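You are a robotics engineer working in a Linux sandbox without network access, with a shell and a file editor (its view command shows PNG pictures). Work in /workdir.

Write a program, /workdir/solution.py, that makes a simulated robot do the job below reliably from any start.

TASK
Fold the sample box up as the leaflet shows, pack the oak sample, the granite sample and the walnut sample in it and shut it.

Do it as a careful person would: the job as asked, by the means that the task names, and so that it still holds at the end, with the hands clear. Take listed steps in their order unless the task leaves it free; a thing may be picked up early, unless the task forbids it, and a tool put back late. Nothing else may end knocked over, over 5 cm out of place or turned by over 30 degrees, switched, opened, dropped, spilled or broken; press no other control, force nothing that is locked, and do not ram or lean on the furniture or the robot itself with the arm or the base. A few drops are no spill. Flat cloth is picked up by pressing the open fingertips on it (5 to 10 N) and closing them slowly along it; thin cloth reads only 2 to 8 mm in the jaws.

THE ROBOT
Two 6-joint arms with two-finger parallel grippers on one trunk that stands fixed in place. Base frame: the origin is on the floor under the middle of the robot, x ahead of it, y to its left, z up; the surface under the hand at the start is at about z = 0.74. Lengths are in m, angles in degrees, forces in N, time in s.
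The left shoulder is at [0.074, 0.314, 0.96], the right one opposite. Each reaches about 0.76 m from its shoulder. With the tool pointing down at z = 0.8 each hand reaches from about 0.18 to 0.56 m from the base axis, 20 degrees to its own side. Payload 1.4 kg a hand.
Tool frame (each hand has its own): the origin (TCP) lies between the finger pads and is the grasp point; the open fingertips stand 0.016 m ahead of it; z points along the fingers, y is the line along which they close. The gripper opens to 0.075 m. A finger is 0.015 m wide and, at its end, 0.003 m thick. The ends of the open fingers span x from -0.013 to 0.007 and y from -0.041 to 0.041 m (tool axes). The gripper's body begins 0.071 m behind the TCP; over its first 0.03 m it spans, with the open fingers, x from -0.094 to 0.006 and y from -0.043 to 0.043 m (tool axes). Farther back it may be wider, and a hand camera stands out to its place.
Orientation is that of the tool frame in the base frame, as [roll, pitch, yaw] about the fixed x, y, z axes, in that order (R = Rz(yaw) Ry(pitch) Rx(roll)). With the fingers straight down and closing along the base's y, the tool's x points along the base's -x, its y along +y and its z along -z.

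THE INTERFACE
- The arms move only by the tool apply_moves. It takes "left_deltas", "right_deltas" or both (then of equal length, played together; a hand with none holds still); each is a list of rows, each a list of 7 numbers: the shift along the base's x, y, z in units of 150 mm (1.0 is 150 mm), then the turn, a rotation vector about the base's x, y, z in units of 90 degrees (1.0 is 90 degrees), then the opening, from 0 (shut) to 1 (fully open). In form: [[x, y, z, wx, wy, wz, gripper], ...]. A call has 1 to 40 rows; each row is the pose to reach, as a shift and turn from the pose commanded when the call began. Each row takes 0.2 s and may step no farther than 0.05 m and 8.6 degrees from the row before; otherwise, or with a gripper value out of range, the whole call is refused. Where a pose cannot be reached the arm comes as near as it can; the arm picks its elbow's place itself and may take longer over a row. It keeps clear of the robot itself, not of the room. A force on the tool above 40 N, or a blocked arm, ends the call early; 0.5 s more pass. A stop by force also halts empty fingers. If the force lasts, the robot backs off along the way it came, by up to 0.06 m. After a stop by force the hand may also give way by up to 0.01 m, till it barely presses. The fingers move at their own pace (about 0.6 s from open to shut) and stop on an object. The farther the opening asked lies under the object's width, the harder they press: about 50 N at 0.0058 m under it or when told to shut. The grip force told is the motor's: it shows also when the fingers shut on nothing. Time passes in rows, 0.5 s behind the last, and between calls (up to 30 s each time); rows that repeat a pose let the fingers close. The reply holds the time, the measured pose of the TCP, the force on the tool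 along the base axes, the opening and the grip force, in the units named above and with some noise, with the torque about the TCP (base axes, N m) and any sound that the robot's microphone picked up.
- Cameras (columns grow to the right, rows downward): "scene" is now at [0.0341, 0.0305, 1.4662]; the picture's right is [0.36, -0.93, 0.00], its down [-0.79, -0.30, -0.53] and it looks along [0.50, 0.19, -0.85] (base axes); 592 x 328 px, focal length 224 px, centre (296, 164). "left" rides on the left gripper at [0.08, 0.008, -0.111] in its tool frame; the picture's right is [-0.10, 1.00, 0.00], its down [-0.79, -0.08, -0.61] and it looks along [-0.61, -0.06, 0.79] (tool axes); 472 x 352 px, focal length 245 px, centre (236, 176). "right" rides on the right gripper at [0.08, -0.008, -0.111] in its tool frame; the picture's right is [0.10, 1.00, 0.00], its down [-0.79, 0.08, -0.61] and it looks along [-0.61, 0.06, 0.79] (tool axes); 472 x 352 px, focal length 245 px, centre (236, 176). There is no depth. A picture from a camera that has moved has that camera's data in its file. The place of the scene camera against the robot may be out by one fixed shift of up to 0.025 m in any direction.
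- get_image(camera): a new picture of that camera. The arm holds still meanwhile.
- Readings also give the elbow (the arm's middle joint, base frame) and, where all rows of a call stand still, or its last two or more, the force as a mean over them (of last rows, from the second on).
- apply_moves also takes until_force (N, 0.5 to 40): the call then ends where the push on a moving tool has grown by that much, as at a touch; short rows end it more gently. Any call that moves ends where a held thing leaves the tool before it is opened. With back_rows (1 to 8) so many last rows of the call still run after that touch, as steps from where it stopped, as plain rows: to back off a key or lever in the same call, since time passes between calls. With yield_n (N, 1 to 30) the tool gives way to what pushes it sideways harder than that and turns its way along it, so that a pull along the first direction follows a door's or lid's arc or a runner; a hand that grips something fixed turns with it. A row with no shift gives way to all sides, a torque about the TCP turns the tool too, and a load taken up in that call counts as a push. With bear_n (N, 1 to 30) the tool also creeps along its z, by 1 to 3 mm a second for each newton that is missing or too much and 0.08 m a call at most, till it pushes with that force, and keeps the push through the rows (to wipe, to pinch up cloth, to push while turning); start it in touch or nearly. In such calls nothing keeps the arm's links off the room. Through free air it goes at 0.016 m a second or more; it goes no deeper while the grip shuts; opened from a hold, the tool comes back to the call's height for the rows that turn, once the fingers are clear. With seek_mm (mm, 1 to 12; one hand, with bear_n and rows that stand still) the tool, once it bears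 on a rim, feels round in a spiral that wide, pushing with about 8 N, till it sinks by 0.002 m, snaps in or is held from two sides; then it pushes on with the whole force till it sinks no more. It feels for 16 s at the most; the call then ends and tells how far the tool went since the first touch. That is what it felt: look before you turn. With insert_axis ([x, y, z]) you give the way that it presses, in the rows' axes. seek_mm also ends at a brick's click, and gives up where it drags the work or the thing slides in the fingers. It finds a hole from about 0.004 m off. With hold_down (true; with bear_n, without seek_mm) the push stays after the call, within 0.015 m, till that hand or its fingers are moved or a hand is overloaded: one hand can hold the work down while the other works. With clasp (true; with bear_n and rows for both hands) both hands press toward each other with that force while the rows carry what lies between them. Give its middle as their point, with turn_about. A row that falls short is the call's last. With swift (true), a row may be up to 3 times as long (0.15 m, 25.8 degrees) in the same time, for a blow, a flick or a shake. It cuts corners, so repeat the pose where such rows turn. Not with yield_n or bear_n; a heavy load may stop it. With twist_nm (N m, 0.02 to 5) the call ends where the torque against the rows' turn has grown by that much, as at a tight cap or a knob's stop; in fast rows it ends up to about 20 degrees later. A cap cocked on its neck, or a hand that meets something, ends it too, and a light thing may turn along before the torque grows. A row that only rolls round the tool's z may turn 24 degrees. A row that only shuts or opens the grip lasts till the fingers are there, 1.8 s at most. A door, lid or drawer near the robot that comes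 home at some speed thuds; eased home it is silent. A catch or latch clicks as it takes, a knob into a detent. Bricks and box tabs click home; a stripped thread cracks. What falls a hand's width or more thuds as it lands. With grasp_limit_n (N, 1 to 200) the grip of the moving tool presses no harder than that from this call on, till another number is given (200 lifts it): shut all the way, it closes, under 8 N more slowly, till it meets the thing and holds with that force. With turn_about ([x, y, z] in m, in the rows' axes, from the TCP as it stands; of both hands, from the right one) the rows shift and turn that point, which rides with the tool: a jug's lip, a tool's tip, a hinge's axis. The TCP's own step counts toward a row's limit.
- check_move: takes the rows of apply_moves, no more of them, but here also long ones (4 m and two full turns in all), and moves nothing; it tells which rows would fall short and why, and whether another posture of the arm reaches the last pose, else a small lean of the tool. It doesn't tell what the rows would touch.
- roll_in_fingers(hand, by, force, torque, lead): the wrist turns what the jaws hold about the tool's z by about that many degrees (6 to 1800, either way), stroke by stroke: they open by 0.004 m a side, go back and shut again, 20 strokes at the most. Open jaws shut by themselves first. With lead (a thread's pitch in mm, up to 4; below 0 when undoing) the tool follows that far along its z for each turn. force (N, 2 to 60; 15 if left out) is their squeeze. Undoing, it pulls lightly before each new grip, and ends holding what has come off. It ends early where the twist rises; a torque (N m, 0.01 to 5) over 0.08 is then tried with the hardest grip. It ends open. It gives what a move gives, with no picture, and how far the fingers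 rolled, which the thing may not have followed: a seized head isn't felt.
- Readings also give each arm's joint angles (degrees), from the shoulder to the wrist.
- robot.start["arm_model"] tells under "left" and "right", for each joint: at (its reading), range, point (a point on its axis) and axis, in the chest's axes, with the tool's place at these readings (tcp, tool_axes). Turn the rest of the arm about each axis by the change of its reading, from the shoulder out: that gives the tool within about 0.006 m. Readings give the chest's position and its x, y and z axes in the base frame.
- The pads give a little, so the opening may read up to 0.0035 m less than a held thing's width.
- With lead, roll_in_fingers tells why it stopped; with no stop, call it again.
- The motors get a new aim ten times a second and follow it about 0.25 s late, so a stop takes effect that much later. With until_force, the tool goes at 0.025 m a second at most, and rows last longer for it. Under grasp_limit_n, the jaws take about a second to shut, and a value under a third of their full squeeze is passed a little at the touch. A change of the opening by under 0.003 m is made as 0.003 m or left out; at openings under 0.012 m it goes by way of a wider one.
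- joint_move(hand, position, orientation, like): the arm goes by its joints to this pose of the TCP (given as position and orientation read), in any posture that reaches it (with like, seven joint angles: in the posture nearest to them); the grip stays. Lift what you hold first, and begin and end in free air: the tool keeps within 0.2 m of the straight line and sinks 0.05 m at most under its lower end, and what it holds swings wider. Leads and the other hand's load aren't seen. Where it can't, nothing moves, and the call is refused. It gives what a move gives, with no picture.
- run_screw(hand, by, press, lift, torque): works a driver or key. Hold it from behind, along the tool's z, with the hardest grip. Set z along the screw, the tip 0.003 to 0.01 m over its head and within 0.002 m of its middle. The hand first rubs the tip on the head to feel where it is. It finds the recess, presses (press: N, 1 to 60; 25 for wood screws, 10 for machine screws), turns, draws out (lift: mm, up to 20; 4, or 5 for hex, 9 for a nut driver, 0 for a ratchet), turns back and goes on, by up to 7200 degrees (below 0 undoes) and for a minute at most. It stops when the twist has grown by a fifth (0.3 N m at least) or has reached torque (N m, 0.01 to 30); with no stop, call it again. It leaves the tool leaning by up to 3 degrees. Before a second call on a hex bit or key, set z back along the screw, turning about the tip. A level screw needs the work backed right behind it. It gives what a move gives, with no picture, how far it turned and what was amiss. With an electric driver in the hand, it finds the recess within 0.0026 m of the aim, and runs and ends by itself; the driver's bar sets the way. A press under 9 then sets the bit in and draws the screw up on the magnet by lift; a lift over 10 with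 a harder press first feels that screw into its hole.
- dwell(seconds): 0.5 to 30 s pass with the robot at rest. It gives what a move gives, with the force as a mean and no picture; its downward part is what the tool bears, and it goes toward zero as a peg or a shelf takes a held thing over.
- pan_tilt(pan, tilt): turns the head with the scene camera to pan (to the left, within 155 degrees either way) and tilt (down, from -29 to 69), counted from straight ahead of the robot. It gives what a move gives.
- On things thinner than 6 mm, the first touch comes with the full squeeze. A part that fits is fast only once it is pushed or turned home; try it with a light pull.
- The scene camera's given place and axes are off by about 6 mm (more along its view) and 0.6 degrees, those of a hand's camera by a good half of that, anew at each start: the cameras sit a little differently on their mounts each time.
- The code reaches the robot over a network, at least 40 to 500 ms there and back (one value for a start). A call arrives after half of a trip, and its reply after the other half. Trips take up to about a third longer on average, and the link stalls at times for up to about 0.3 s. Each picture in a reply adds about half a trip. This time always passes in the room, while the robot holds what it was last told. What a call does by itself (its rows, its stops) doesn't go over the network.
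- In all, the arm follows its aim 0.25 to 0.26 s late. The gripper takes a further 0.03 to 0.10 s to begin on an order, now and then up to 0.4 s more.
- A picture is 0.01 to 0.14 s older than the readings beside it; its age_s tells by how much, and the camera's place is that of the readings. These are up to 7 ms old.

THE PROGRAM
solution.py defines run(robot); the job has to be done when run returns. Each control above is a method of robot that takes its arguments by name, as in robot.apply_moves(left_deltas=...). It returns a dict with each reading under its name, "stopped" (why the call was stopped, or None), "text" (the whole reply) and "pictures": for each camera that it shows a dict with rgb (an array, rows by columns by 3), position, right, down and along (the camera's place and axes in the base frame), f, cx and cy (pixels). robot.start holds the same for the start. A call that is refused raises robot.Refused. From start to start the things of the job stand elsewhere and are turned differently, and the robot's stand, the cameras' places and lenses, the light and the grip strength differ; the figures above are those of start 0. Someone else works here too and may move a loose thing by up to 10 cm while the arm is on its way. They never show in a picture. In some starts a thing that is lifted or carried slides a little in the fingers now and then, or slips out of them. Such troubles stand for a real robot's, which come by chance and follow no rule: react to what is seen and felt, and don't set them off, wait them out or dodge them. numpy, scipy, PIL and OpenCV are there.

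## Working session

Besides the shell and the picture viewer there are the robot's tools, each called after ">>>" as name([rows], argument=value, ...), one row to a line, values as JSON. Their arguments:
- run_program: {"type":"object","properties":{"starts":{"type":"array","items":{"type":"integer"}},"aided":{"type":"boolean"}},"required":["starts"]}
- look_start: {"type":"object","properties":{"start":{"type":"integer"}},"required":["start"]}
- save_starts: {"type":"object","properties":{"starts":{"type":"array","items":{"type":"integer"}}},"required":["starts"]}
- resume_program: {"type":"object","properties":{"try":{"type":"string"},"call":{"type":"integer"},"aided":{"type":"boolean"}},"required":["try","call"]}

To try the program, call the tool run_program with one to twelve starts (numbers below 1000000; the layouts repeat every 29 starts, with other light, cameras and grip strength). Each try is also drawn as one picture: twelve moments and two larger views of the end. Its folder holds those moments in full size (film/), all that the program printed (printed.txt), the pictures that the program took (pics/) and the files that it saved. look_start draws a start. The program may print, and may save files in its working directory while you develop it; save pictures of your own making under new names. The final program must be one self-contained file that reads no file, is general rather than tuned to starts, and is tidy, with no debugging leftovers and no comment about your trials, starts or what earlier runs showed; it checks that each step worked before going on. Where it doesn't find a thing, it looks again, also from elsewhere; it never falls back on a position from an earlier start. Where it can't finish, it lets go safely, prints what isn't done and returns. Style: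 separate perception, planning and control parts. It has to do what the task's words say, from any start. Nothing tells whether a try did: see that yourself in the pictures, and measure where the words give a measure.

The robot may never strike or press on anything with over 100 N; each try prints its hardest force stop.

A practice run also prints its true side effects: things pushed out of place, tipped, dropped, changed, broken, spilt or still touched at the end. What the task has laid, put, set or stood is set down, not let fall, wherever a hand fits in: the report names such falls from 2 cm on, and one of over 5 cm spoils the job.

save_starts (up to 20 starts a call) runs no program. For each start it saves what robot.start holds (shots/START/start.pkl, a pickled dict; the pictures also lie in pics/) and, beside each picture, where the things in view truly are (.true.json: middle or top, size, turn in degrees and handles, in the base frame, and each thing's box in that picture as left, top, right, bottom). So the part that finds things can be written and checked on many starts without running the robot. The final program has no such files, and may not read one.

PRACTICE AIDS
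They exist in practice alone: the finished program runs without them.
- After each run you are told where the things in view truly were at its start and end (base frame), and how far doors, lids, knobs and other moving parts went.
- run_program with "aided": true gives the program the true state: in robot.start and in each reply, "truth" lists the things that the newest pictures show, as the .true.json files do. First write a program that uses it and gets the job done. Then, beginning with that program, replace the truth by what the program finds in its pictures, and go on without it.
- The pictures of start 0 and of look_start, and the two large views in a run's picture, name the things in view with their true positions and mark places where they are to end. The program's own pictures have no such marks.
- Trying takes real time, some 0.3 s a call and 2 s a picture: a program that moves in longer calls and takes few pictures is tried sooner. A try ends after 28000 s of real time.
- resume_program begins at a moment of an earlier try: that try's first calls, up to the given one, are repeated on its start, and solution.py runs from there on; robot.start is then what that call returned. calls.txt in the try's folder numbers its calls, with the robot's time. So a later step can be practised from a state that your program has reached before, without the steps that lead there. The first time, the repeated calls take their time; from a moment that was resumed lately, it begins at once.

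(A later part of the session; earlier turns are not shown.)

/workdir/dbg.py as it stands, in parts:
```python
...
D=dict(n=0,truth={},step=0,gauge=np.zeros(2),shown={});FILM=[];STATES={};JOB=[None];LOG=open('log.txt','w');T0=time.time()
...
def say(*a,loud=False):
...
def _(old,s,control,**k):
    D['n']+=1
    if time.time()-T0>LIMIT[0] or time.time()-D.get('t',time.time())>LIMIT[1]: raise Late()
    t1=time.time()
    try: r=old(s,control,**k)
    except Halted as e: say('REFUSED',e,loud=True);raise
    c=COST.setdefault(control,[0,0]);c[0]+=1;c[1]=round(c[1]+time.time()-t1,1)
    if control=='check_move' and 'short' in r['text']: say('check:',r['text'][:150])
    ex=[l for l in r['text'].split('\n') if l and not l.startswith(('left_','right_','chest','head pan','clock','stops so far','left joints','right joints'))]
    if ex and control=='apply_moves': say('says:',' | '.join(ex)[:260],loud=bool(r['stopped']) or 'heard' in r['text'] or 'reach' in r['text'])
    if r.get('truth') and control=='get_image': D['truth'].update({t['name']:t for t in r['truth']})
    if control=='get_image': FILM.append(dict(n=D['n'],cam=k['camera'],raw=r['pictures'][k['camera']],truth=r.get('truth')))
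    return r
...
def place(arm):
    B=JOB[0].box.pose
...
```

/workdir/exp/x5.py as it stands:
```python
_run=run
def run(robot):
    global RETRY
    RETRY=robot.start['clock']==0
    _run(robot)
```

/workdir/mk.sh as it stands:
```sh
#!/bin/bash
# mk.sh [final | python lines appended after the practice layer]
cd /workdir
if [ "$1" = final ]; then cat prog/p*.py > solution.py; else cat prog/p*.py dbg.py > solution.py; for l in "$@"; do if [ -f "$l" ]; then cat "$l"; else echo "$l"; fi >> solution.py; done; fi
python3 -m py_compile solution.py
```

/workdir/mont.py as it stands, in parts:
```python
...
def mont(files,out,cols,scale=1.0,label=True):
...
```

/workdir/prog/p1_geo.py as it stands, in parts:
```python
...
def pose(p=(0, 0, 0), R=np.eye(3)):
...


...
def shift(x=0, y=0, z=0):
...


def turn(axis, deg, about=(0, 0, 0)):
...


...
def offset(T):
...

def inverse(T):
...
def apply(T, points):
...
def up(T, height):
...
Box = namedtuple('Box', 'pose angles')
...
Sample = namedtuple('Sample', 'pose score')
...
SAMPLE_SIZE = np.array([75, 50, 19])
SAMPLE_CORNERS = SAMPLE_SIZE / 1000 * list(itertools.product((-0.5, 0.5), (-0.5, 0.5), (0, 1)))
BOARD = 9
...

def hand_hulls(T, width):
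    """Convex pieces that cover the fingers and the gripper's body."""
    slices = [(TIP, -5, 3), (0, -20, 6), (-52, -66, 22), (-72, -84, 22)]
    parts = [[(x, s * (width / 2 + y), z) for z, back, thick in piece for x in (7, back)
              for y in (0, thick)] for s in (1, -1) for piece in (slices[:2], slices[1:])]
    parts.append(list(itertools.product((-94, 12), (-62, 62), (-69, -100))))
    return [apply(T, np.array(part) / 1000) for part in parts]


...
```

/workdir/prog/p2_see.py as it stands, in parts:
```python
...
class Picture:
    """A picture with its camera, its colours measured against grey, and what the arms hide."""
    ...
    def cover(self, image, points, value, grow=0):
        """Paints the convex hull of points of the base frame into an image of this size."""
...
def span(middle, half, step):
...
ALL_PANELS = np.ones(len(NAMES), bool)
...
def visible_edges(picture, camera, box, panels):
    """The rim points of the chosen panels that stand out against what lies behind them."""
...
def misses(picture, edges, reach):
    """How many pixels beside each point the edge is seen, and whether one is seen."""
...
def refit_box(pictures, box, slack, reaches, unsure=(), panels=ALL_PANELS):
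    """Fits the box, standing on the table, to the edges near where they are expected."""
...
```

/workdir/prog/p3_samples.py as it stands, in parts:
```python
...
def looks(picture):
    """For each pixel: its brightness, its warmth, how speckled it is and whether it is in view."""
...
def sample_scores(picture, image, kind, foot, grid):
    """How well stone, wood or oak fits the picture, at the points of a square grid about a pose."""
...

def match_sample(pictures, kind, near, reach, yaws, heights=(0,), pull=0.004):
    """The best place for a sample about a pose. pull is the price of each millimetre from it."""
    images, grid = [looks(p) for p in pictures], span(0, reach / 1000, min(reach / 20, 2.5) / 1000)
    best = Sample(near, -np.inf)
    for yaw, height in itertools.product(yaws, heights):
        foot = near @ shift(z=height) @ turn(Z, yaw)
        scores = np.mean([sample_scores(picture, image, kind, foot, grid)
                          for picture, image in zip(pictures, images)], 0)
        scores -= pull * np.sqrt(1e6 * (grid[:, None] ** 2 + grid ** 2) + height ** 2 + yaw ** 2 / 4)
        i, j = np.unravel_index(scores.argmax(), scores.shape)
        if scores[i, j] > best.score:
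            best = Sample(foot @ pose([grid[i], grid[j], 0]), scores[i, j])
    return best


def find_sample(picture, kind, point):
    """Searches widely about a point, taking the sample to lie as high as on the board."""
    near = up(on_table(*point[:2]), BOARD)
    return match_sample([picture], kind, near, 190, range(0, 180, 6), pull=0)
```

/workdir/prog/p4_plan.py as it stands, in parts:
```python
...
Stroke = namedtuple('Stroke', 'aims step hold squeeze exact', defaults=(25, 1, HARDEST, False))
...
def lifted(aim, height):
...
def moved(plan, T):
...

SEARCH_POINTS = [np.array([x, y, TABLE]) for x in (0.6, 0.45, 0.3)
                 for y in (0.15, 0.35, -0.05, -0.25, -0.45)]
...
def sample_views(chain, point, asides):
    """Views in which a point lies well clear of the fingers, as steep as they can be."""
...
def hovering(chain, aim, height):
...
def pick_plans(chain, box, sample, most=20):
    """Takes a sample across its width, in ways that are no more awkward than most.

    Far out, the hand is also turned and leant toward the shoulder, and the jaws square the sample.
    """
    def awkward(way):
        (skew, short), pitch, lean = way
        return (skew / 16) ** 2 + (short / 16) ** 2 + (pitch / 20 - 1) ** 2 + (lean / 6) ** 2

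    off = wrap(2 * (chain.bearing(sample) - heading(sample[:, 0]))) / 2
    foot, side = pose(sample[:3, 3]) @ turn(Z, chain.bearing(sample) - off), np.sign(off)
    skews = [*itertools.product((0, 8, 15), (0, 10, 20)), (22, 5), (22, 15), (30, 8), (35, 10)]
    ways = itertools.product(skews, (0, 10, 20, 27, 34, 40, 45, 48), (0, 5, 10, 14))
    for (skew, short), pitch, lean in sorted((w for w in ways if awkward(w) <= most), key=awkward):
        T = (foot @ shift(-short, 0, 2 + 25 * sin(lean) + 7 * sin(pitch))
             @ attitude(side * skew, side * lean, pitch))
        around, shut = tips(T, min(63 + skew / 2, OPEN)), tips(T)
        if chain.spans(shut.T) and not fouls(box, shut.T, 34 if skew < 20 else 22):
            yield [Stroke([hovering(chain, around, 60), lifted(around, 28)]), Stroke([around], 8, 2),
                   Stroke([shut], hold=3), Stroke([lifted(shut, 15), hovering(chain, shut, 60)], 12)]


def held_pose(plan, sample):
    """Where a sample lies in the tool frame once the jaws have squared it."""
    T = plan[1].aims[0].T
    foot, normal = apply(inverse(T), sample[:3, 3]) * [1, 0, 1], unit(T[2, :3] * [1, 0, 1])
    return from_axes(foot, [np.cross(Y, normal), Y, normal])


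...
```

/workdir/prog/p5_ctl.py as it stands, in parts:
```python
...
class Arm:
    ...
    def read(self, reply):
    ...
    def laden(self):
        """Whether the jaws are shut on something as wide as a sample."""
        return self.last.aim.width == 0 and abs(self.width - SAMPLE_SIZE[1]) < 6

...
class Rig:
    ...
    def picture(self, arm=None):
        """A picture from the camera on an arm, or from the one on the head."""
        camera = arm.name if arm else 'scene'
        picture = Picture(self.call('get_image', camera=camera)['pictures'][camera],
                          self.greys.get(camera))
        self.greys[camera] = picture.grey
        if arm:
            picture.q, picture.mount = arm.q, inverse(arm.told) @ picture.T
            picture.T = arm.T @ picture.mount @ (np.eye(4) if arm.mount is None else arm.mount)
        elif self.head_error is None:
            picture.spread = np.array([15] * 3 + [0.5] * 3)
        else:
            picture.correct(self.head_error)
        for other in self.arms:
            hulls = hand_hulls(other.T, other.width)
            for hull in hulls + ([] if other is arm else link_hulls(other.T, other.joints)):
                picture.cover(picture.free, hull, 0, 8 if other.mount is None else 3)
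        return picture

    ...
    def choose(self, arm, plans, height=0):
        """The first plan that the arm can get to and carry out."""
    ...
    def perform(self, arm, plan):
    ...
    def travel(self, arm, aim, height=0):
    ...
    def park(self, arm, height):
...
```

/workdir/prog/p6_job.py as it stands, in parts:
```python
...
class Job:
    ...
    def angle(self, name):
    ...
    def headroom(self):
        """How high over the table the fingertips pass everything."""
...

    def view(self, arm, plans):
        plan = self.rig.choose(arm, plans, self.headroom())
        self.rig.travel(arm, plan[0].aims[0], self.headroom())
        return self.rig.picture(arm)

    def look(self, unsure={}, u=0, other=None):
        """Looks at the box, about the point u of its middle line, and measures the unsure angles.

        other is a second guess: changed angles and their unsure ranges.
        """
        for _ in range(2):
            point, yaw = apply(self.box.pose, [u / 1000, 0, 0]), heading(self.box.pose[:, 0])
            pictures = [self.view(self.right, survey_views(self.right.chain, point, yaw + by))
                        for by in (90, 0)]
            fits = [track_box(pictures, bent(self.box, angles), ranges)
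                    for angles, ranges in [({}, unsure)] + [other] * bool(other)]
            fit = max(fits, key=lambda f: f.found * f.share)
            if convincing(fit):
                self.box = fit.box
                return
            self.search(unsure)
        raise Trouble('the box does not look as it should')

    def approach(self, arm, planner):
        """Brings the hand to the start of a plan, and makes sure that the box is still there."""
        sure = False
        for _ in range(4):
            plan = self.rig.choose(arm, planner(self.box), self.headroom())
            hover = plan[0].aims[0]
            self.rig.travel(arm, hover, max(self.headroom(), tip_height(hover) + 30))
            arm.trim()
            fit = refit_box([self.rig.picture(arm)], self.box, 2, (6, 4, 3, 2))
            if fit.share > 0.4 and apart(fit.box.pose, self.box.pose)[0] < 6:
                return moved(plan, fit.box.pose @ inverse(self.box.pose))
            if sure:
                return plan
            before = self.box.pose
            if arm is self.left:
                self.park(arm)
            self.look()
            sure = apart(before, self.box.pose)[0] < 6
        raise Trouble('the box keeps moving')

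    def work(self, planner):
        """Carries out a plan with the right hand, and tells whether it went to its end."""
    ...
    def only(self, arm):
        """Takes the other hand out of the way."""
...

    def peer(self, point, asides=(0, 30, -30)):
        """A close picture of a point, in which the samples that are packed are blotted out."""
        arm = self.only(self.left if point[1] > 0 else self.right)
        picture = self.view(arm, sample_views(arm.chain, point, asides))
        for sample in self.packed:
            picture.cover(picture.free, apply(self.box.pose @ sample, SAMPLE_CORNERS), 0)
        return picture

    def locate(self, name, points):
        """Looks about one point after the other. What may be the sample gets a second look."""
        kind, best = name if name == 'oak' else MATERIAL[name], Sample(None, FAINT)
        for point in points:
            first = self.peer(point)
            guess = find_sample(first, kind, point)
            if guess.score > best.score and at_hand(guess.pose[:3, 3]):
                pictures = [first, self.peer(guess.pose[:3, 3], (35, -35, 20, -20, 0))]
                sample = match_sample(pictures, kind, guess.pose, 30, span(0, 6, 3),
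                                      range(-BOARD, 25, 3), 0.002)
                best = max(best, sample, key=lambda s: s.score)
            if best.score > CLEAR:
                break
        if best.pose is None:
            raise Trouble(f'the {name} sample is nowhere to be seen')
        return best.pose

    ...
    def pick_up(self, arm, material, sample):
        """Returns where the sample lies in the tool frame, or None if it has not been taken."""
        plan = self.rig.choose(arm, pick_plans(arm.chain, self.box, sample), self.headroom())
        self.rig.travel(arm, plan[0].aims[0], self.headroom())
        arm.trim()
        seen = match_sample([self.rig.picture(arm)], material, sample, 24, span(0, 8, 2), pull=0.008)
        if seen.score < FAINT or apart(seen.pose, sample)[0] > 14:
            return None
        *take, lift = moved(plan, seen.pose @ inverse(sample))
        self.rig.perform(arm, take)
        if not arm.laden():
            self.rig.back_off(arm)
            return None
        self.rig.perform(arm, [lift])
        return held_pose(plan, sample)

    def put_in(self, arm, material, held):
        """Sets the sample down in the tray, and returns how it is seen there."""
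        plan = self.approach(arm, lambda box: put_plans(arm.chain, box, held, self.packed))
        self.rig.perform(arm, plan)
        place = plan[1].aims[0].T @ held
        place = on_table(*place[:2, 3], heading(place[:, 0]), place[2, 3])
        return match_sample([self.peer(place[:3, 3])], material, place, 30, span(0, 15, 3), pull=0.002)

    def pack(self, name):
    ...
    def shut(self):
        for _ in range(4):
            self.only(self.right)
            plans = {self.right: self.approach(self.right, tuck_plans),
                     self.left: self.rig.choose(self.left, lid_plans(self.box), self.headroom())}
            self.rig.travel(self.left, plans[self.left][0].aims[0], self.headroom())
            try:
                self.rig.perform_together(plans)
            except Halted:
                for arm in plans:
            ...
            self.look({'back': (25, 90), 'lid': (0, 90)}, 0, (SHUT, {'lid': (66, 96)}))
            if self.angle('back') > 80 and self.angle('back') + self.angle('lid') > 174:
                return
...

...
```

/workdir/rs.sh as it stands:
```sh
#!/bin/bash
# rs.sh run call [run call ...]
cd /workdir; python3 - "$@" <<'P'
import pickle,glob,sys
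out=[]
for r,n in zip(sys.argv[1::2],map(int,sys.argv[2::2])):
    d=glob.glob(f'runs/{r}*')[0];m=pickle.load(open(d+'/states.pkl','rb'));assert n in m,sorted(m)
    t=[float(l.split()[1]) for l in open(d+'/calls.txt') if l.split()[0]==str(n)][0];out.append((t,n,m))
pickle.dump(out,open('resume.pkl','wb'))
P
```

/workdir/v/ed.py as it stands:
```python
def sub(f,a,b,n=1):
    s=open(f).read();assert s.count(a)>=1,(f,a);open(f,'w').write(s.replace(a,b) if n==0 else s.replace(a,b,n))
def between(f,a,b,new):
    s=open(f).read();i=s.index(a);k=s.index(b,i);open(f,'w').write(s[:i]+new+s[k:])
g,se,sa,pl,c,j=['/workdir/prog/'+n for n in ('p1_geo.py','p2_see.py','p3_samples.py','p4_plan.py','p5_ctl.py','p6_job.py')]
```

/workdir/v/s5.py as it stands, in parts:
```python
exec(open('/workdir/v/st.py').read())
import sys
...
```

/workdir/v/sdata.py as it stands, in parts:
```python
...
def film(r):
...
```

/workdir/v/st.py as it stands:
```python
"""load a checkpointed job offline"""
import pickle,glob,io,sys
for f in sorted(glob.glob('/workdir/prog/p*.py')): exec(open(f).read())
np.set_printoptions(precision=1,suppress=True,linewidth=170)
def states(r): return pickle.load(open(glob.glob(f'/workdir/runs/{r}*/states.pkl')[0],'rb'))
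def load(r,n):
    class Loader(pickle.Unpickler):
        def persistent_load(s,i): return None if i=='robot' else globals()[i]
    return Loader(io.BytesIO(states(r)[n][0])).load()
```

```bash
cd /workdir && python3 - <<'P'
exec(open('/workdir/v/ed.py').read())
sub(c,"""            hulls = hand_hulls(other.T, other.width)
""","""            hulls = hand_hulls(other.T, other.width) + [apply(other.T, LOAD)] * other.laden()
""")
sub(c,"return self.last.aim.width == 0 and abs(self.width - SAMPLE_SIZE[1]) < 6","return bool(self.last.aim.width == 0 and abs(self.width - SAMPLE_SIZE[1]) < 6)")
sub(g,"""

def hand_hulls""","""# The room that a sample in the jaws may take up.
LOAD = np.array(list(itertools.product((-42, 52), (-25, 25), (-25, 40)))) / 1000


def hand_hulls""")
sub(j,"""    def view(self, arm, plans):
        plan = self.rig.choose(arm, plans, self.headroom())
        self.rig.travel(arm, plan[0].aims[0], self.headroom())
        return self.rig.picture(arm)
""","""    def picture(self, arm):
        \"\"\"A picture from a hand, in which the samples that are packed are blotted out.\"\"\"
        picture = self.rig.picture(arm)
        for sample in self.packed:
            picture.cover(picture.free, apply(self.box.pose @ sample, SAMPLE_CORNERS), 0)
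        return picture

    def view(self, arm, plans):
        plan = self.rig.choose(arm, plans, self.headroom())
        self.rig.travel(arm, plan[0].aims[0], self.headroom())
        return self.picture(arm)
""")
sub(j,"fit = refit_box([self.rig.picture(arm)], self.box, 2","fit = refit_box([self.picture(arm)], self.box, 2")
sub(j,"""            if arm is self.left:
                self.park(arm)
            self.look()
""","""            if arm is self.left:
                self.park(self.left)
                self.look()
                self.park(self.right)
            else:
                self.look()
""")
between(j,"    def peer(self","    def locate(","""    def peer(self, point, asides=(0, 30, -30)):
        \"\"\"A close picture of a point, from the hand on that side.\"\"\"
        arm = self.only(self.left if point[1] > 0 else self.right)
        return self.view(arm, sample_views(arm.chain, point, asides))

""")
sub(j,"""        *take, lift = moved(plan, seen.pose @ inverse(sample))
        self.rig.perform(arm, take)
""","""        aimed = moved(plan, seen.pose @ inverse(sample))
        self.rig.perform(arm, aimed[:2])
        held_up = 1000 * (arm.T - arm.last.aim.T)[2, 3]
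        take, lift = moved(aimed[2:], shift(z=held_up + 4 - FEEL))
        self.rig.perform(arm, [take])
""")
sub(j,"range(-BOARD, 25, 3), 0.002)","range(-BOARD, 25, 4), 0.003)")
sub(j,"range(-BOARD, 25, 4), 0.003)","(-BOARD, 0, 6, 12, 18, 24), 0.004)")
sub(pl,"""            yield [Stroke([hovering(chain, around, 60), lifted(around, 28)]), Stroke([around], 8, 2),
                   Stroke([shut], hold=3), Stroke([lifted(shut, 15), hovering(chain, shut, 60)], 12)]
""","""            yield [Stroke([hovering(chain, around, 60), lifted(around, 28)]),
                   Stroke([lifted(around, -FEEL)], 8, 2), Stroke([around, around, shut], hold=3),
                   Stroke([lifted(shut, 15), hovering(chain, shut, 60)], 12)]
""")
sub(pl,"""    Far out, the hand is also turned and leant toward the shoulder, and the jaws square the sample.
""","""    The open fingers first feel for what it lies on. Far out, the hand is also turned and leant
    toward the shoulder, and the jaws square the sample.
""")
sub(pl,"T = plan[1].aims[0].T\n    foot","T = plan[2].aims[0].T\n    foot")
sub(pl,"SEARCH_POINTS = [","FEEL = 10\nSEARCH_POINTS = [")
sub('/workdir/dbg.py',"if control=='check_move' and 'short' in r['text']: say('check:',r['text'][:150])","if control=='check_move' and 'short' in r['text']: D['chk']=D.get('chk',0)+1;D['chk']%10==1 and say('check:',re.sub(r'row [0-9, ]+ \\(','(',r['text'])[:130])")
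P
python3 - <<'P'
exec(open('/workdir/v/st.py').read())
F=pickle.load(open(glob.glob('/workdir/runs/082*/film.pkl')[0],'rb'))
job=load('082',782)
for f in F:
    if f['n'] in (749,774,799):
        for mask in (0,1):
            p=Picture(f['raw'],f['grey']);p.T=f['T']
            for (T,w,joints),name in zip(f['hands'],('left','right')):
                for hull in hand_hulls(T,w*1000): p.cover(p.free,hull,0,3)
            if mask:
                p.cover(p.free,apply(f['hands'][0][0],LOAD),0,3)
                for s in job.packed[:(749,774,799).index(f['n'])]: p.cover(p.free,apply(job.box.pose@s,SAMPLE_CORNERS),0)
            fit=refit_box([p],Box(*f['box']),2,(6,4,3,2));print(f['n'],mask,fit.found,round(fit.share,2),offset(inverse(f['box'][0])@fit.box.pose))
        im=f['raw']['rgb'][...,::-1].copy();im=(255*(im/255.)**.7).astype('u1');im[p.free<.5]=im[p.free<.5]//2+np.array([60,0,0],'u1')
        e=visible_edges(p,p.T,fit.box,ALL_PANELS);m,seen=misses(p,e,2)
        for px,s in zip(e.pixel,seen): cv2.circle(im,tuple(map(int,px)),1,(0,255,0) if s else (0,0,255),-1)
        globals().setdefault('ims',[]).append(im[::-1,::-1])
cv2.imwrite('/workdir/v/a.png',np.hstack(ims))
P
```

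```text
749 0 119 0.63 [-1.  -1.5  0.   0.   0.  -0.2]
749 1 119 0.77 [-1.  -1.5  0.   0.   0.  -0.2]
774 0 85 0.51 [-0.7 -4.3  0.   0.   0.  -0.3]
774 1 74 0.64 [-0.7 -4.4  0.   0.   0.  -0.3]
799 0 56 0.39 [ 1.9 -2.1  0.   0.   0.   0. ]
799 1 37 0.56 [ 0.3 -2.1  0.   0.   0.  -0. ]
```

View /workdir/v/a.png

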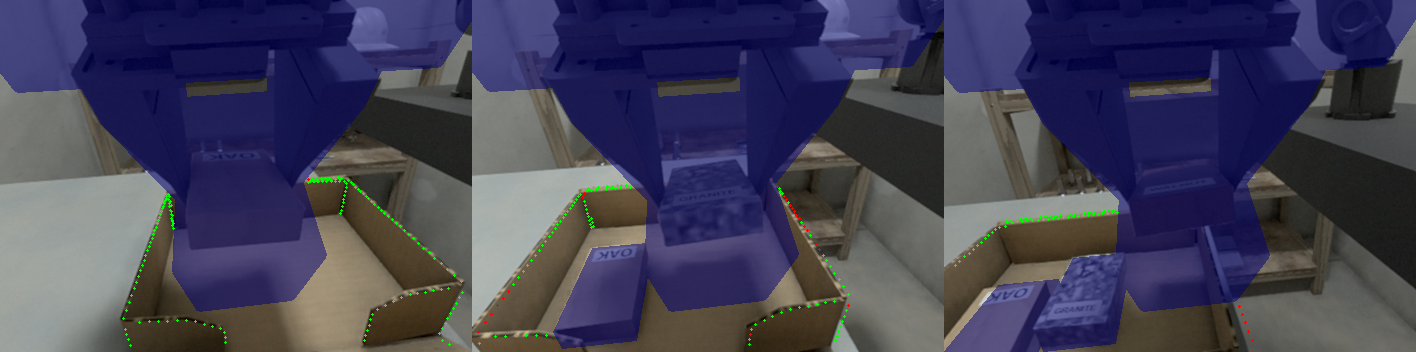

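```bash
cd /workdir && grep -E "^(757|782|783) " runs/082*/calls.txt; ./rs.sh 082 782 079 732 074_start17 335 074_start5 517 && ./mk.sh "PEEK=[13];LIMIT=[4200,900]" exp/x5.py && python3 v/mock.py 2>&1 | tail -8
```

```text
757 1252.5 s get_image
782 1297.8 s get_image
783 1300.9 s apply_moves
packing the walnut sample 123.5 [ 0. 57.  3.]
shutting the lid 165.60000000000002 [ 0. 57.  3.]
1.9605886936187744
packing the oak sample 44.7 [  0. -57.   3.]
packing the granite sample 88.2 [0. 0. 3.]
packing the walnut sample 130.1 [ 0. 57.  3.]
shutting the lid 172.20000000000002 [ 0. 57.  3.]
1.8412878513336182
```

>>> resume_program(try="082_start17", call=782, aided=true)

```text
start 17: the program ran to its end; ended at 1515 s after 140 calls; force stops 0; side effects: none; picture: runs/083_start17/film.png
truly, at the start (base frame, m): sample box middle [0.45, -0.129, 0.741], turned -120.0 degrees; oak sample middle [0.626, 0.289, 0.758], turned 178.0 degrees; sample box inside top [0.452, -0.13, 0.743], turned -120.0 degrees; granite sample middle [0.622, 0.183, 0.758], turned 178.0 degrees; walnut sample middle [0.619, 0.077, 0.758], turned 178.0 degrees; sample box wall top middle [0.339, -0.064, 0.741], turned to -0.0 degrees (shut 90.0, open 0.0); sample box front wall middle [0.363, -0.078, 0.741], turned to -0.0 degrees (shut 90.0, open 0.0); sample box inner wall middle [0.315, -0.05, 0.741], turned to -0.0 degrees (shut 90.0, open 0.0); sample box right front ear middle [0.298, -0.186, 0.741], turned to -0.0 degrees (shut 90.0, open 0.0); sample box right side middle [0.387, -0.238, 0.741], turned to 0.0 degrees (shut 90.0, open 0.0); sample box left front ear middle [0.426, 0.031, 0.741], turned to -0.0 degrees (shut 90.0, open 0.0); orange work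 t-shirt middle [0.437, 0.223, 0.751], its own corners (two of the hem, then the upper outer ends) [[0.391, 0.38, 0.749], [0.483, 0.38, 0.75], [0.537, 0.278, 0.75], [0.336, 0.278, 0.75]], the middle of its top edge [0.437, 0.406, 0.742], 28% lying open; sample box left side middle [0.514, -0.02, 0.741], turned to 0.0 degrees (shut 90.0, open 0.0); sample box back wall middle [0.538, -0.18, 0.741], turned to -0.0 degrees (shut 90.0, open 0.0); sample box right back ear middle [0.474, -0.289, 0.741], turned to 0.0 degrees (shut 90.0, open 0.0); sample box left back ear middle [0.601, -0.071, 0.741], turned to 0.0 degrees (shut 90.0, open 0.0)
truly, at the end (base frame, m): orange work t-shirt middle [0.437, 0.223, 0.751], its own corners (two of the hem, then the upper outer ends) [[0.391, 0.38, 0.749], [0.483, 0.38, 0.75], [0.537, 0.278, 0.75], [0.336, 0.278, 0.75]], the middle of its top edge [0.437, 0.406, 0.742], 28% lying open; sample box wall top middle [0.367, -0.24, 0.791], turned to 88.1 degrees (shut 90.0, open 0.0); sample box front wall middle [0.367, -0.243, 0.766], turned to 89.4 degrees (shut 90.0, open 0.0); sample box inner wall middle [0.367, -0.236, 0.767], turned to 91.1 degrees (shut 90.0, open 0.0); sample box lid flap middle [0.367, -0.231, 0.767], turned to 85.8 degrees (shut 90.0, open 0.0); sample box left side middle [0.265, -0.167, 0.766], turned to 89.6 degrees (shut 90.0, open 0.0); sample box left lid wing middle [0.269, -0.163, 0.77], turned to 90.8 degrees (shut 90.0, open 0.0); sample box lid middle [0.366, -0.159, 0.789], turned to 93.9 degrees (shut 90.0, open 0.0); sample box right side middle [0.468, -0.165, 0.766], turned to 89.9 degrees (shut 90.0, open 0.0); sample box back wall middle [0.365, -0.088, 0.766], turned to 87.5 degrees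 (shut 90.0, open 0.0)
truly, parts that move: sample box wall top turns from 90 (shut) to 0 (open) degrees: -0 at the start, -0 to 88.1 on the way, 88.1 at the end; sample box front wall turns from 90 (shut) to 0 (open) degrees: -0 at the start, -0 to 89.4 on the way, 89.4 at the end; sample box inner wall turns from 90 (shut) to 0 (open) degrees: -0 at the start, -0 to 91.1 on the way, 91.1 at the end; sample box right front ear turns from 90 (shut) to 0 (open) degrees: -0 at the start, -0 to 89.6 on the way, 89.6 at the end; sample box right side turns from 90 (shut) to 0 (open) degrees: 0 at the start, 0 to 90.4 on the way, 89.9 at the end; sample box left front ear turns from 90 (shut) to 0 (open) degrees: -0 at the start, -0 to -0 on the way, -0 at the end; sample box left side turns from 90 (shut) to 0 (open) degrees: 0 at the start, 0 to 89.7 on the way, 89.6 at the end; sample box back wall turns from 90 (shut) to 0 (open) degrees: -0 at the start, -0 to 90.5 on the way, 87.5 at the end
[922] DONE
12@782 13@893 610s
```

```bash
cd /workdir; cut -c1-220 runs/083_start17/log.txt | head -90
```

```text
[782] STEP 12 packing the walnut sample 260s
[786]   sample wood r190 0.84 at [609.3  71.1   9. ] 1.2s wal off [ 0.3 -3.8  0. ] -3
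[789]   sample wood r30 0.60 at [605.1  77.3  15. ] 0.3s wal off [-3.9  2.5  6. ] 0
[792]   sample wood r24 0.66 at [606.2  74.9  15. ] 0.1s wal off [-2.8  0.   6. ] 0
[793]     l tip [ 240 -252   50] err [ 1  2 -2] [0 0 0] F [ 4 10  0] w70/70 
[794]     l tip [ 239 -256   15] err [ 0 -1  2] [-1  0  0] F [0 0 2] w70/70 
[795]     l tip [ 241 -252   18] err [ 2  2 -1] [ 1 -1  0] F [ 1  5 -1] w50/0 
[796]     l tip [ 249 -235   73] err [ 3  0 -6] [ 1 -1  0] F [-1 -6 -1] w50/0 
[799]   hover 48 0.62 [-0.1 -2.  -0.4]
[800]     l tip [-1 55 29] err [ 0  0 -2] [0 0 0] F [ 0 -1  2] w49/0 
[801]     l tip [-2 54 11] err [-1 -1  0] [0 1 0] F [ 1 -1  6] w50/0 
[802]     l tip [-4 52 11] err [-3 -3 -1] [0 1 0] F [ 0 -1  3] w58/58 
[803]     l tip [ 28  67 108] err [-1 -3 -3] [0 0 0] F [-6 -2 -1] w58/58 
[807]   sample wood r30 0.17 at [ 297.5 -172.1    3. ] 0.0s wal off [ 1.5  4.  -0. ] 1
[810]   sample wood r190 0.48 at [ 397.5 -209.6    9. ] 2.3s gra off [ 38.5 -34.5   6. ] -88
[813]   sample wood r30 0.08 at [ 403.3 -204.8    0. ] 0.2s gra off [ 44.3 -29.7  -3. ] -85
[817]   sample wood r190 0.34 at [605. 295.   9.] 1.8s oak off [192.  440.1   6. ] 86
[820]   sample wood r30 0.23 at [602.  295.2   9. ] 0.3s oak off [189.  440.3   6. ] 83
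[823]   sample wood r190 0.32 at [602.8 304.5   9. ] 1.2s oak off [189.7 449.6   6. ] 80
[826]   sample wood r30 0.22 at [601. 300.   9.] 0.3s oak off [188.  445.2   6. ] 83
[830]   sample wood r190 0.40 at [537.5 120.    9. ] 1.3s oak off [124.5 265.1   6. ] 86
[834]   sample wood r30 0.19 at [536.6 111.    9. ] 0.3s oak off [123.5 256.2   6. ] 80
[838]   sample wood r190 0.03 at [585.9  18.3   9. ] 1.1s oak off [172.9 163.5   6. ] -46
[841]   sample wood r190 0.24 at [ 597.5 -680.5    9. ] 1.1s gra off [ 238.5 -505.3    6. ] -52
[844]   sample wood r30 -0.25 at [ 598.4 -681.7    9. ] 0.3s gra off [ 239.4 -506.5    6. ] -49
[848]   sample wood r190 0.32 at [602.5 295.    9. ] 1.6s oak off [189.5 440.1   6. ] 86
[851]   sample wood r30 0.24 at [600.9 293.6   9. ] 0.3s oak off [187.9 438.7   6. ] 83
[854]   sample wood r190 0.28 at [532.5 272.5   9. ] 2.4s oak off [119.5 417.6   6. ] 86
[857]   sample wood r30 0.17 at [532.5 272.5   9. ] 0.3s oak off [119.5 417.6   6. ] 83
[861]   sample wood r190 0.21 at [522.1 151.9   9. ] 1.1s oak off [109.1 297.    6. ] -82
[864]   sample wood r190 0.44 at [ 422.5 -202.5    9. ] 1.1s gra off [ 63.5 -27.4   6. ] 2
[867]   sample wood r30 0.04 at [ 421.  -205.5    9. ] 0.3s gra off [ 62.  -30.4   6. ] 2
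[870]   sample wood r190 0.15 at [ 566.4 -682.3    9. ] 1.9s gra off [ 207.4 -507.2    6. ] 74
[874]   sample wood r190 0.20 at [321.2 -16.7   9. ] 1.8s wal off [ 25.2 159.4   6. ] 31
[877]   sample wood r190 0.21 at [356.7 376.3   9. ] 1.7s oak off [-56.3 521.4   6. ] 74
[881]   sample wood r190 0.41 at [ 410.  -142.5    9. ] 1.9s oak off [-3.   2.6  6. ] -4
[884]   sample wood r30 0.23 at [ 413.  -142.3    9. ] 0.2s oak off [-0.   2.8  6. ] -1
[887]   sample wood r190 0.63 at [ 295. -180.    9.] 1.7s wal off [-1.  -3.9  6. ] 1
[890]   sample wood r30 0.36 at [ 298. -177.    0.] 0.2s wal off [ 2.  -0.9 -3. ] 1
[893]   sample wood r190 0.15 at [ 195.5 -652.     9. ] 1.0s wal off [-100.5 -475.9    6. ] -83
[893] STEP 13 shutting the lid 538s
[896]   hover 118 0.79 [ 2.5  0.8 -0.1]
[900]     r tip [-79   1  42] err [0 0 0] [0 0 0] F [0 2 2] w0/0 l tip [230   3  79] err [ 3  3 -2] [ 0 -1  0] F [2 2 2] w0/0  FE+=90 S-=90 FE-=90
[902]     r tip [-79   1  41] err [ 1  0 -1] [0 0 0] F [-1  0  1] w0/0 l tip [-5  1 87] err [ 6  1 -8] [ 0 -2  0] F [6 4 2] w0/0  BA=90 LI=67 BE+=90 BE-=90
[904]     r tip [-107    1   55] err [-1  0 -1] [0 0 0] F [-2 -4 -1] w0/0 l tip [-5  1 87] err [ 6  1 -8] [ 0 -2  0] F [6 3 2] w0/0 
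[906]     r tip [-57   1  54] err [ 5  1 -2] [0 0 0] F [-4 -1 -5] w0/0 l tip [-4  1 88] err [ 7  1 -6] [ 1 -2  0] F [ 5 -1  7] w0/0  LI=65 TU=110
[908]     r tip [-63   1  53] err [ 0  0 -3] [0 1 0] F [-6 -1 -5] w0/0 l tip [-8  1 67] err [13  1 -2] [ 1 -3  1] F [11  5 13] w0/0  LI=78 TU=104
[910]     r tip [-102    2   76] err [0 1 1] [0 0 0] F [ 1  1 -2] w0/0 l tip [-8  2 49] err [ 12   2 -21] [ 1 -4  1] F [4 1 6] w0/0  BA=89 LI=94 TU=86
[912]     r tip [-102    2   76] err [0 1 1] [0 0 0] F [ 2  0 -3] w0/0 l tip [-9  3 46] err [14  3 -8] [ 1 -4  1] F [ 6  1 16] w0/0  BA=90 LI=92 TU=88
[914]     r tip [-102    2   76] err [0 1 1] [0 0 0] F [ 0  0 -2] w0/0 l tip [-20   2  87] err [ 3  2 -5] [ 0 -1  1] F [ 0  0 -2] w0/0  BA=88 LI=94 TU=86
[921]   track 370 0.74 0.8s
[921]   track 431 0.79 0.4s
[921] look at 0.353 -0.167 90 off [ 0.  -1.1] -0.7 t0 LI 87/94 TU 90/86 S+ 86/90 FE+ 85/90 BE+ 84/89 FE- 85/90
[922] DONE
[922] {'apply_moves': [63, 271.4], 'check_move': [35, 24.9], 'get_image': [42, 21.0]}
```

```bash
cd /workdir; ls runs/083*/pics | tr '\n' ' '; python3 - <<'P'
import pickle,glob,cv2,numpy as np
from mont import mont
F=pickle.load(open(glob.glob('runs/083*/film.pkl')[0],'rb'))
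ims=[]
for f in F:
    if f['n'] in (807,810,813,887,890,918,921,914):
        i=f['raw']['rgb'][...,::-1]
        i=i[::-1,::-1] if f['cam']!='scene' else cv2.resize(i[:,60:532],(472,352))
        i=(255*(i/255.)**0.75).astype('u1').copy();cv2.putText(i,str(f['n']),(3,14),0,0.5,(0,255,255),1);ims.append(i)
mont(ims,'v/a.png',4,0.9)
P
```

```text
843_right.json 843_right.png 847_left.json 847_left.png 850_left.json 850_left.png 853_left.json 853_left.png 860_left.json 860_left.png 869_right.json 869_right.png 872_right.json 872_right.png 875_right.json 875_right.png 879_left.json 879_left.png 882_left.json 882_left.png 885_left.json 885_left.png 888_left.json 888_left.png 892_right.json 892_right.png 896_left.json 896_left.png 900_right.json 900_right.png 903_right.json 903_right.png 906_right.json 906_right.png 910_left.json 910_left.png 913_left.json 913_left.png 916_left.json 916_left.png 920_left.json 920_left.png 924_right.json 924_right.png 927_right.json 927_right.png 930_right.json 930_right.png 933_right.json 933_right.png 937_left.json 937_left.png 940_left.json 940_left.png 944_right.json 944_right.png 947_right.json 947_right.png 950_right.json 950_right.png 953_right.json 953_right.png 956_right.json 956_right.png 959_right.json 959_right.png 963_scene.json 963_scene.png 965_scene.json 965_scene.png 967_scene.json 967_scene.png 969_scene.json 969_scene.png 971_scene.json 971_scene.png 973_scene.json 973_scene.png 975_scene.json 975_scene.png 977_scene.json 977_scene.png 981_right.json 981_right.png 984_right.json 984_right.png 
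```

View /workdir/v/a.png

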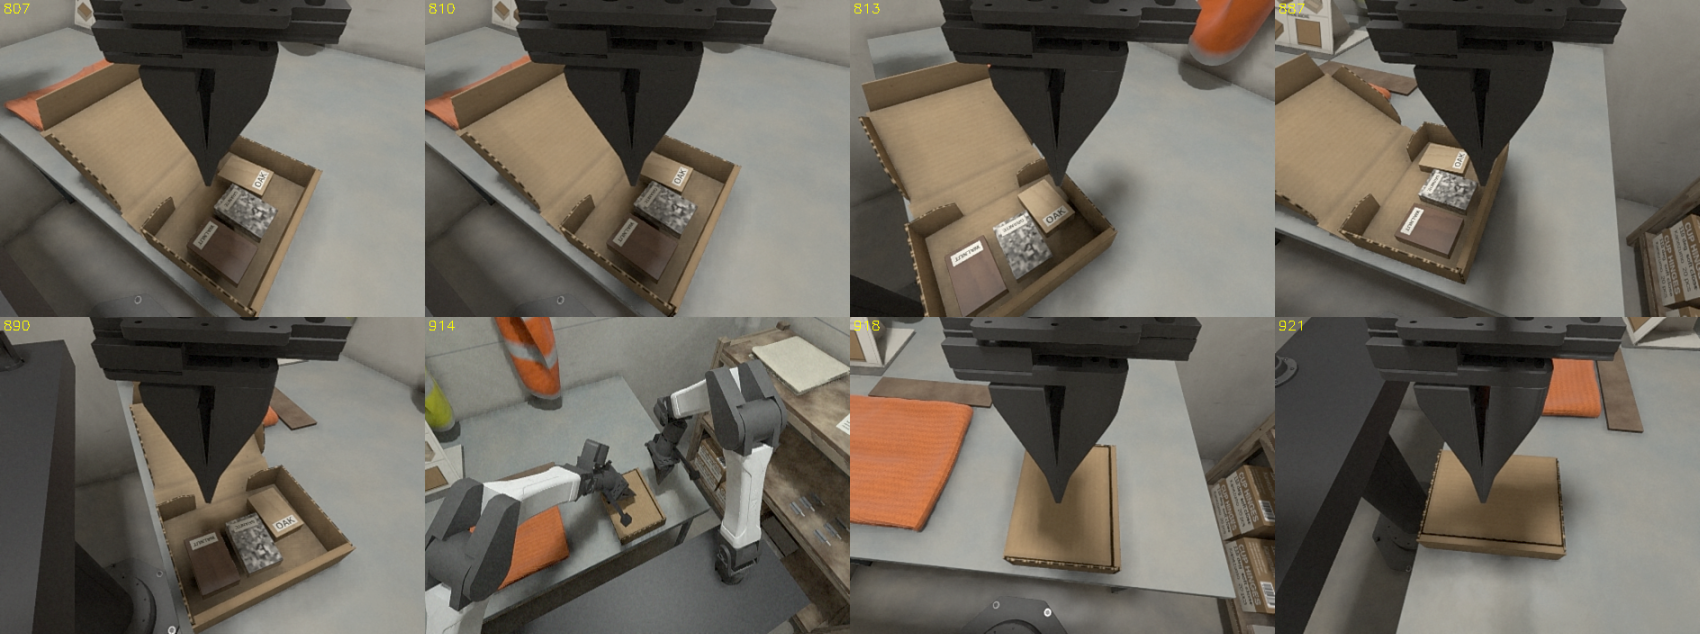

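```bash
cd /workdir && python3 - <<'P'
exec(open('/workdir/v/ed.py').read())
between(sa,"def match_sample(","def find_sample","""def match_sample(pictures, kind, near, reach, yaws, heights=(0,), pull=0.004, others=()):
    \"\"\"The best place for a sample about a pose, away from the places of the others.

    pull is the price of each millimetre from that pose.
    \"\"\"
    images, grid = [looks(p) for p in pictures], span(0, reach / 1000, min(reach / 20, 2.5) / 1000)
    best = Sample(near, -np.inf)
    for yaw, height in itertools.product(yaws, heights):
        foot = near @ shift(z=height) @ turn(Z, yaw)
        scores = np.mean([sample_scores(picture, image, kind, foot, grid)
                          for picture, image in zip(pictures, images)], 0)
        scores -= pull * np.sqrt(1e6 * (grid[:, None] ** 2 + grid ** 2) + height ** 2 + yaw ** 2 / 4)
        for other in others:
            x, y, _ = apply(inverse(foot), other[:3, 3])
            scores -= np.hypot(grid[:, None] - x, grid - y) < 0.035
        i, j = np.unravel_index(scores.argmax(), scores.shape)
        if scores[i, j] > best.score:
            best = Sample(foot @ pose([grid[i], grid[j], 0]), scores[i, j])
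    return best


""")
sub(sa,"def find_sample(picture, kind, point):","def find_sample(picture, kind, point, others):")
sub(sa,"range(0, 180, 6), pull=0)","range(0, 180, 6), pull=0, others=others)")
between(j,"    def picture(self, arm):","    def look(","""    def view(self, arm, plans):
        plan = self.rig.choose(arm, plans, self.headroom())
        self.rig.travel(arm, plan[0].aims[0], self.headroom())
        return self.rig.picture(arm)

""")
sub(j,"""            fit = refit_box([self.picture(arm)], self.box, 2""","""            picture = self.rig.picture(arm)
            for sample in self.packed:
                picture.cover(picture.free, apply(self.box.pose @ sample, SAMPLE_CORNERS), 0)
            fit = refit_box([picture], self.box, 2""")
sub(j,"guess = find_sample(first, kind, point)","guess = find_sample(first, kind, point, others)")
sub(j,"(-BOARD, 0, 6, 12, 18, 24), 0.004)","(-BOARD, 0, 6, 12, 18, 24), others=others)")
sub(j,"""        for point in points:
""","""        others = [self.box.pose @ sample for sample in self.packed]
        for point in points:
""")
sub(j,"""        return match_sample([self.peer(place[:3, 3])], material, place, 30, span(0, 15, 3), pull=0.002)
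""","""        picture = self.peer((place + self.box.pose)[:3, 3] / 2)
        return match_sample([picture], material, place, 24, span(0, 15, 3), pull=0.002)
""")
sub(j,"+ self.angle('lid') > 174","+ self.angle('lid') > 170")
P
cat > v/s6.py <<'P'
exec(open('/workdir/v/st.py').read())
F=pickle.load(open(glob.glob(f'/workdir/runs/083*/film.pkl')[0],'rb'))
job=load('083',782)
def pic(f):
    p=Picture(f['raw'],f['grey']);p.T=f['T']
    for (T,w,joints),name in zip(f['hands'],('left','right')):
        for hull in hand_hulls(T,w*1000): p.cover(p.free,hull,0,3)
    return p
near=[f for f in F if f['n']==807][0]['samples'][0][2]
oth=[job.box.pose@s for s in job.packed]
for f in F:
    if f['n'] in (807,810,813,864,867,881,884,887,890):
        S=match_sample([pic(f)],'wood',near,24,span(0,15,3),pull=.002);W=find_sample(pic(f),'wood',near[:3,3],oth)
        print(f['n'],round(S.score,2),S.pose[:3,3]*1000,round(W.score,2),W.pose[:3,3]*1000,f['T'][:3,3]*1000)
P
python3 v/s6.py; ./mk.sh "LIMIT=[4200,1000]" exp/x5.py && python3 v/mock.py 2>&1 | tail -3
```

```text
807 0.28 [ 298. -173.  743.] 0.6 [ 410.1 -197.1  749. ] [ 207.4 -223.6 1033.9]
810 0.4 [ 297.5 -174.2  743. ] 0.56 [ 410.1 -199.6  749. ] [ 208.2 -229.  1031.1]
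813 0.56 [ 299.9 -176.7  743. ] 0.67 [ 297.6 -179.6  749. ] [ 336.4 -295.  1041.3]
864 -0.75 [ 297.6 -164.6  743. ] 0.58 [ 422.6 -202.1  749. ] [ 346.5 -273.2 1029.9]
867 0.06 [ 309.5 -171.3  743. ] 0.22 [ 362.6 -122.1  749. ] [ 361.1 -289.5 1037.5]
881 -0.64 [ 295.4 -169.1  743. ] 0.41 [ 397.6 -197.1  749. ] [ 230.4 -130.  1029.1]
884 -0.41 [ 283.9 -137.1  743. ] 0.29 [ 289.2 -132.8  749. ] [ 363.6 -235.3 1040.9]
887 0.64 [ 296.3 -177.8  743. ] 0.67 [ 295.1 -179.6  749. ] [ 198.7 -280.6 1031.5]
890 0.48 [ 295.6 -173.2  743. ] 0.67 [ 412.6 -199.6  749. ] [ 253.5 -277.3 1040. ]
  File "<string>", line 375, in pack
  File "<string>", line 320, in locate
TypeError: mock.<locals>.<lambda>() takes 3 positional arguments but 4 were given
```

```bash
cd /workdir && python3 - <<'P'
exec(open('/workdir/v/ed.py').read())
sub(sa,"""            x, y, _ = apply(inverse(foot), other[:3, 3])
            scores -= np.hypot(grid[:, None] - x, grid - y) < 0.035
""","""            points = apply(inverse(foot) @ other, SAMPLE_CORNERS)
            apart_by = np.abs(grid[:, None] - points.mean(0)[:2])
            near_x, near_y = (apart_by < (np.ptp(points, axis=0) + SAMPLE_SIZE / 1000)[:2] / 2 - 0.012).T
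            scores -= np.outer(near_x, near_y)
""")
sub(sa,"about a pose, away from the places of the others.","about a pose, where it does not overlap the others.")
P
python3 v/s6.py; grep -n "find_sample\|match_sample" v/mock.py | cut -c1-200
```

```text
807 0.28 [ 298. -173.  743.] 0.3 [ 295.1 -174.6  749. ] [ 207.4 -223.6 1033.9]
810 0.4 [ 297.5 -174.2  743. ] 0.45 [ 295.1 -177.1  749. ] [ 208.2 -229.  1031.1]
813 0.56 [ 299.9 -176.7  743. ] 0.67 [ 297.6 -179.6  749. ] [ 336.4 -295.  1041.3]
864 -0.75 [ 297.6 -164.6  743. ] 0.28 [ 407.6 -214.6  749. ] [ 346.5 -273.2 1029.9]
867 0.06 [ 309.5 -171.3  743. ] 0.13 [271.5 -46.7 749. ] [ 361.1 -289.5 1037.5]
881 -0.64 [ 295.4 -169.1  743. ] 0.25 [274.7 -66.5 749. ] [ 230.4 -130.  1029.1]
884 -0.41 [ 283.9 -137.1  743. ] 0.29 [ 289.2 -132.8  749. ] [ 363.6 -235.3 1040.9]
887 0.64 [ 296.3 -177.8  743. ] 0.67 [ 295.1 -179.6  749. ] [ 198.7 -280.6 1031.5]
890 0.48 [ 295.6 -173.2  743. ] 0.46 [ 295.1 -172.1  749. ] [ 253.5 -277.3 1040. ]
22:    G['find_sample']=lambda p,kind,point:Sample(samples[len(job.packed)],.6)
23:    G['match_sample']=lambda p,kind,near,*a,**k:Sample(near,.6)
```

```bash
cd /workdir && sed -i "s/lambda p,kind,point:Sample/lambda p,kind,point,o:Sample/" v/mock.py && python3 v/mock.py 2>&1 | tail -3; ./mk.sh "LIMIT=[4200,1000]" exp/x5.py; cp -r prog prog_083
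```

```text
packing the walnut sample 129.9 [ 0. 57.  3.]
shutting the lid 172.0 [ 0. 57.  3.]
1.67689847946167
```

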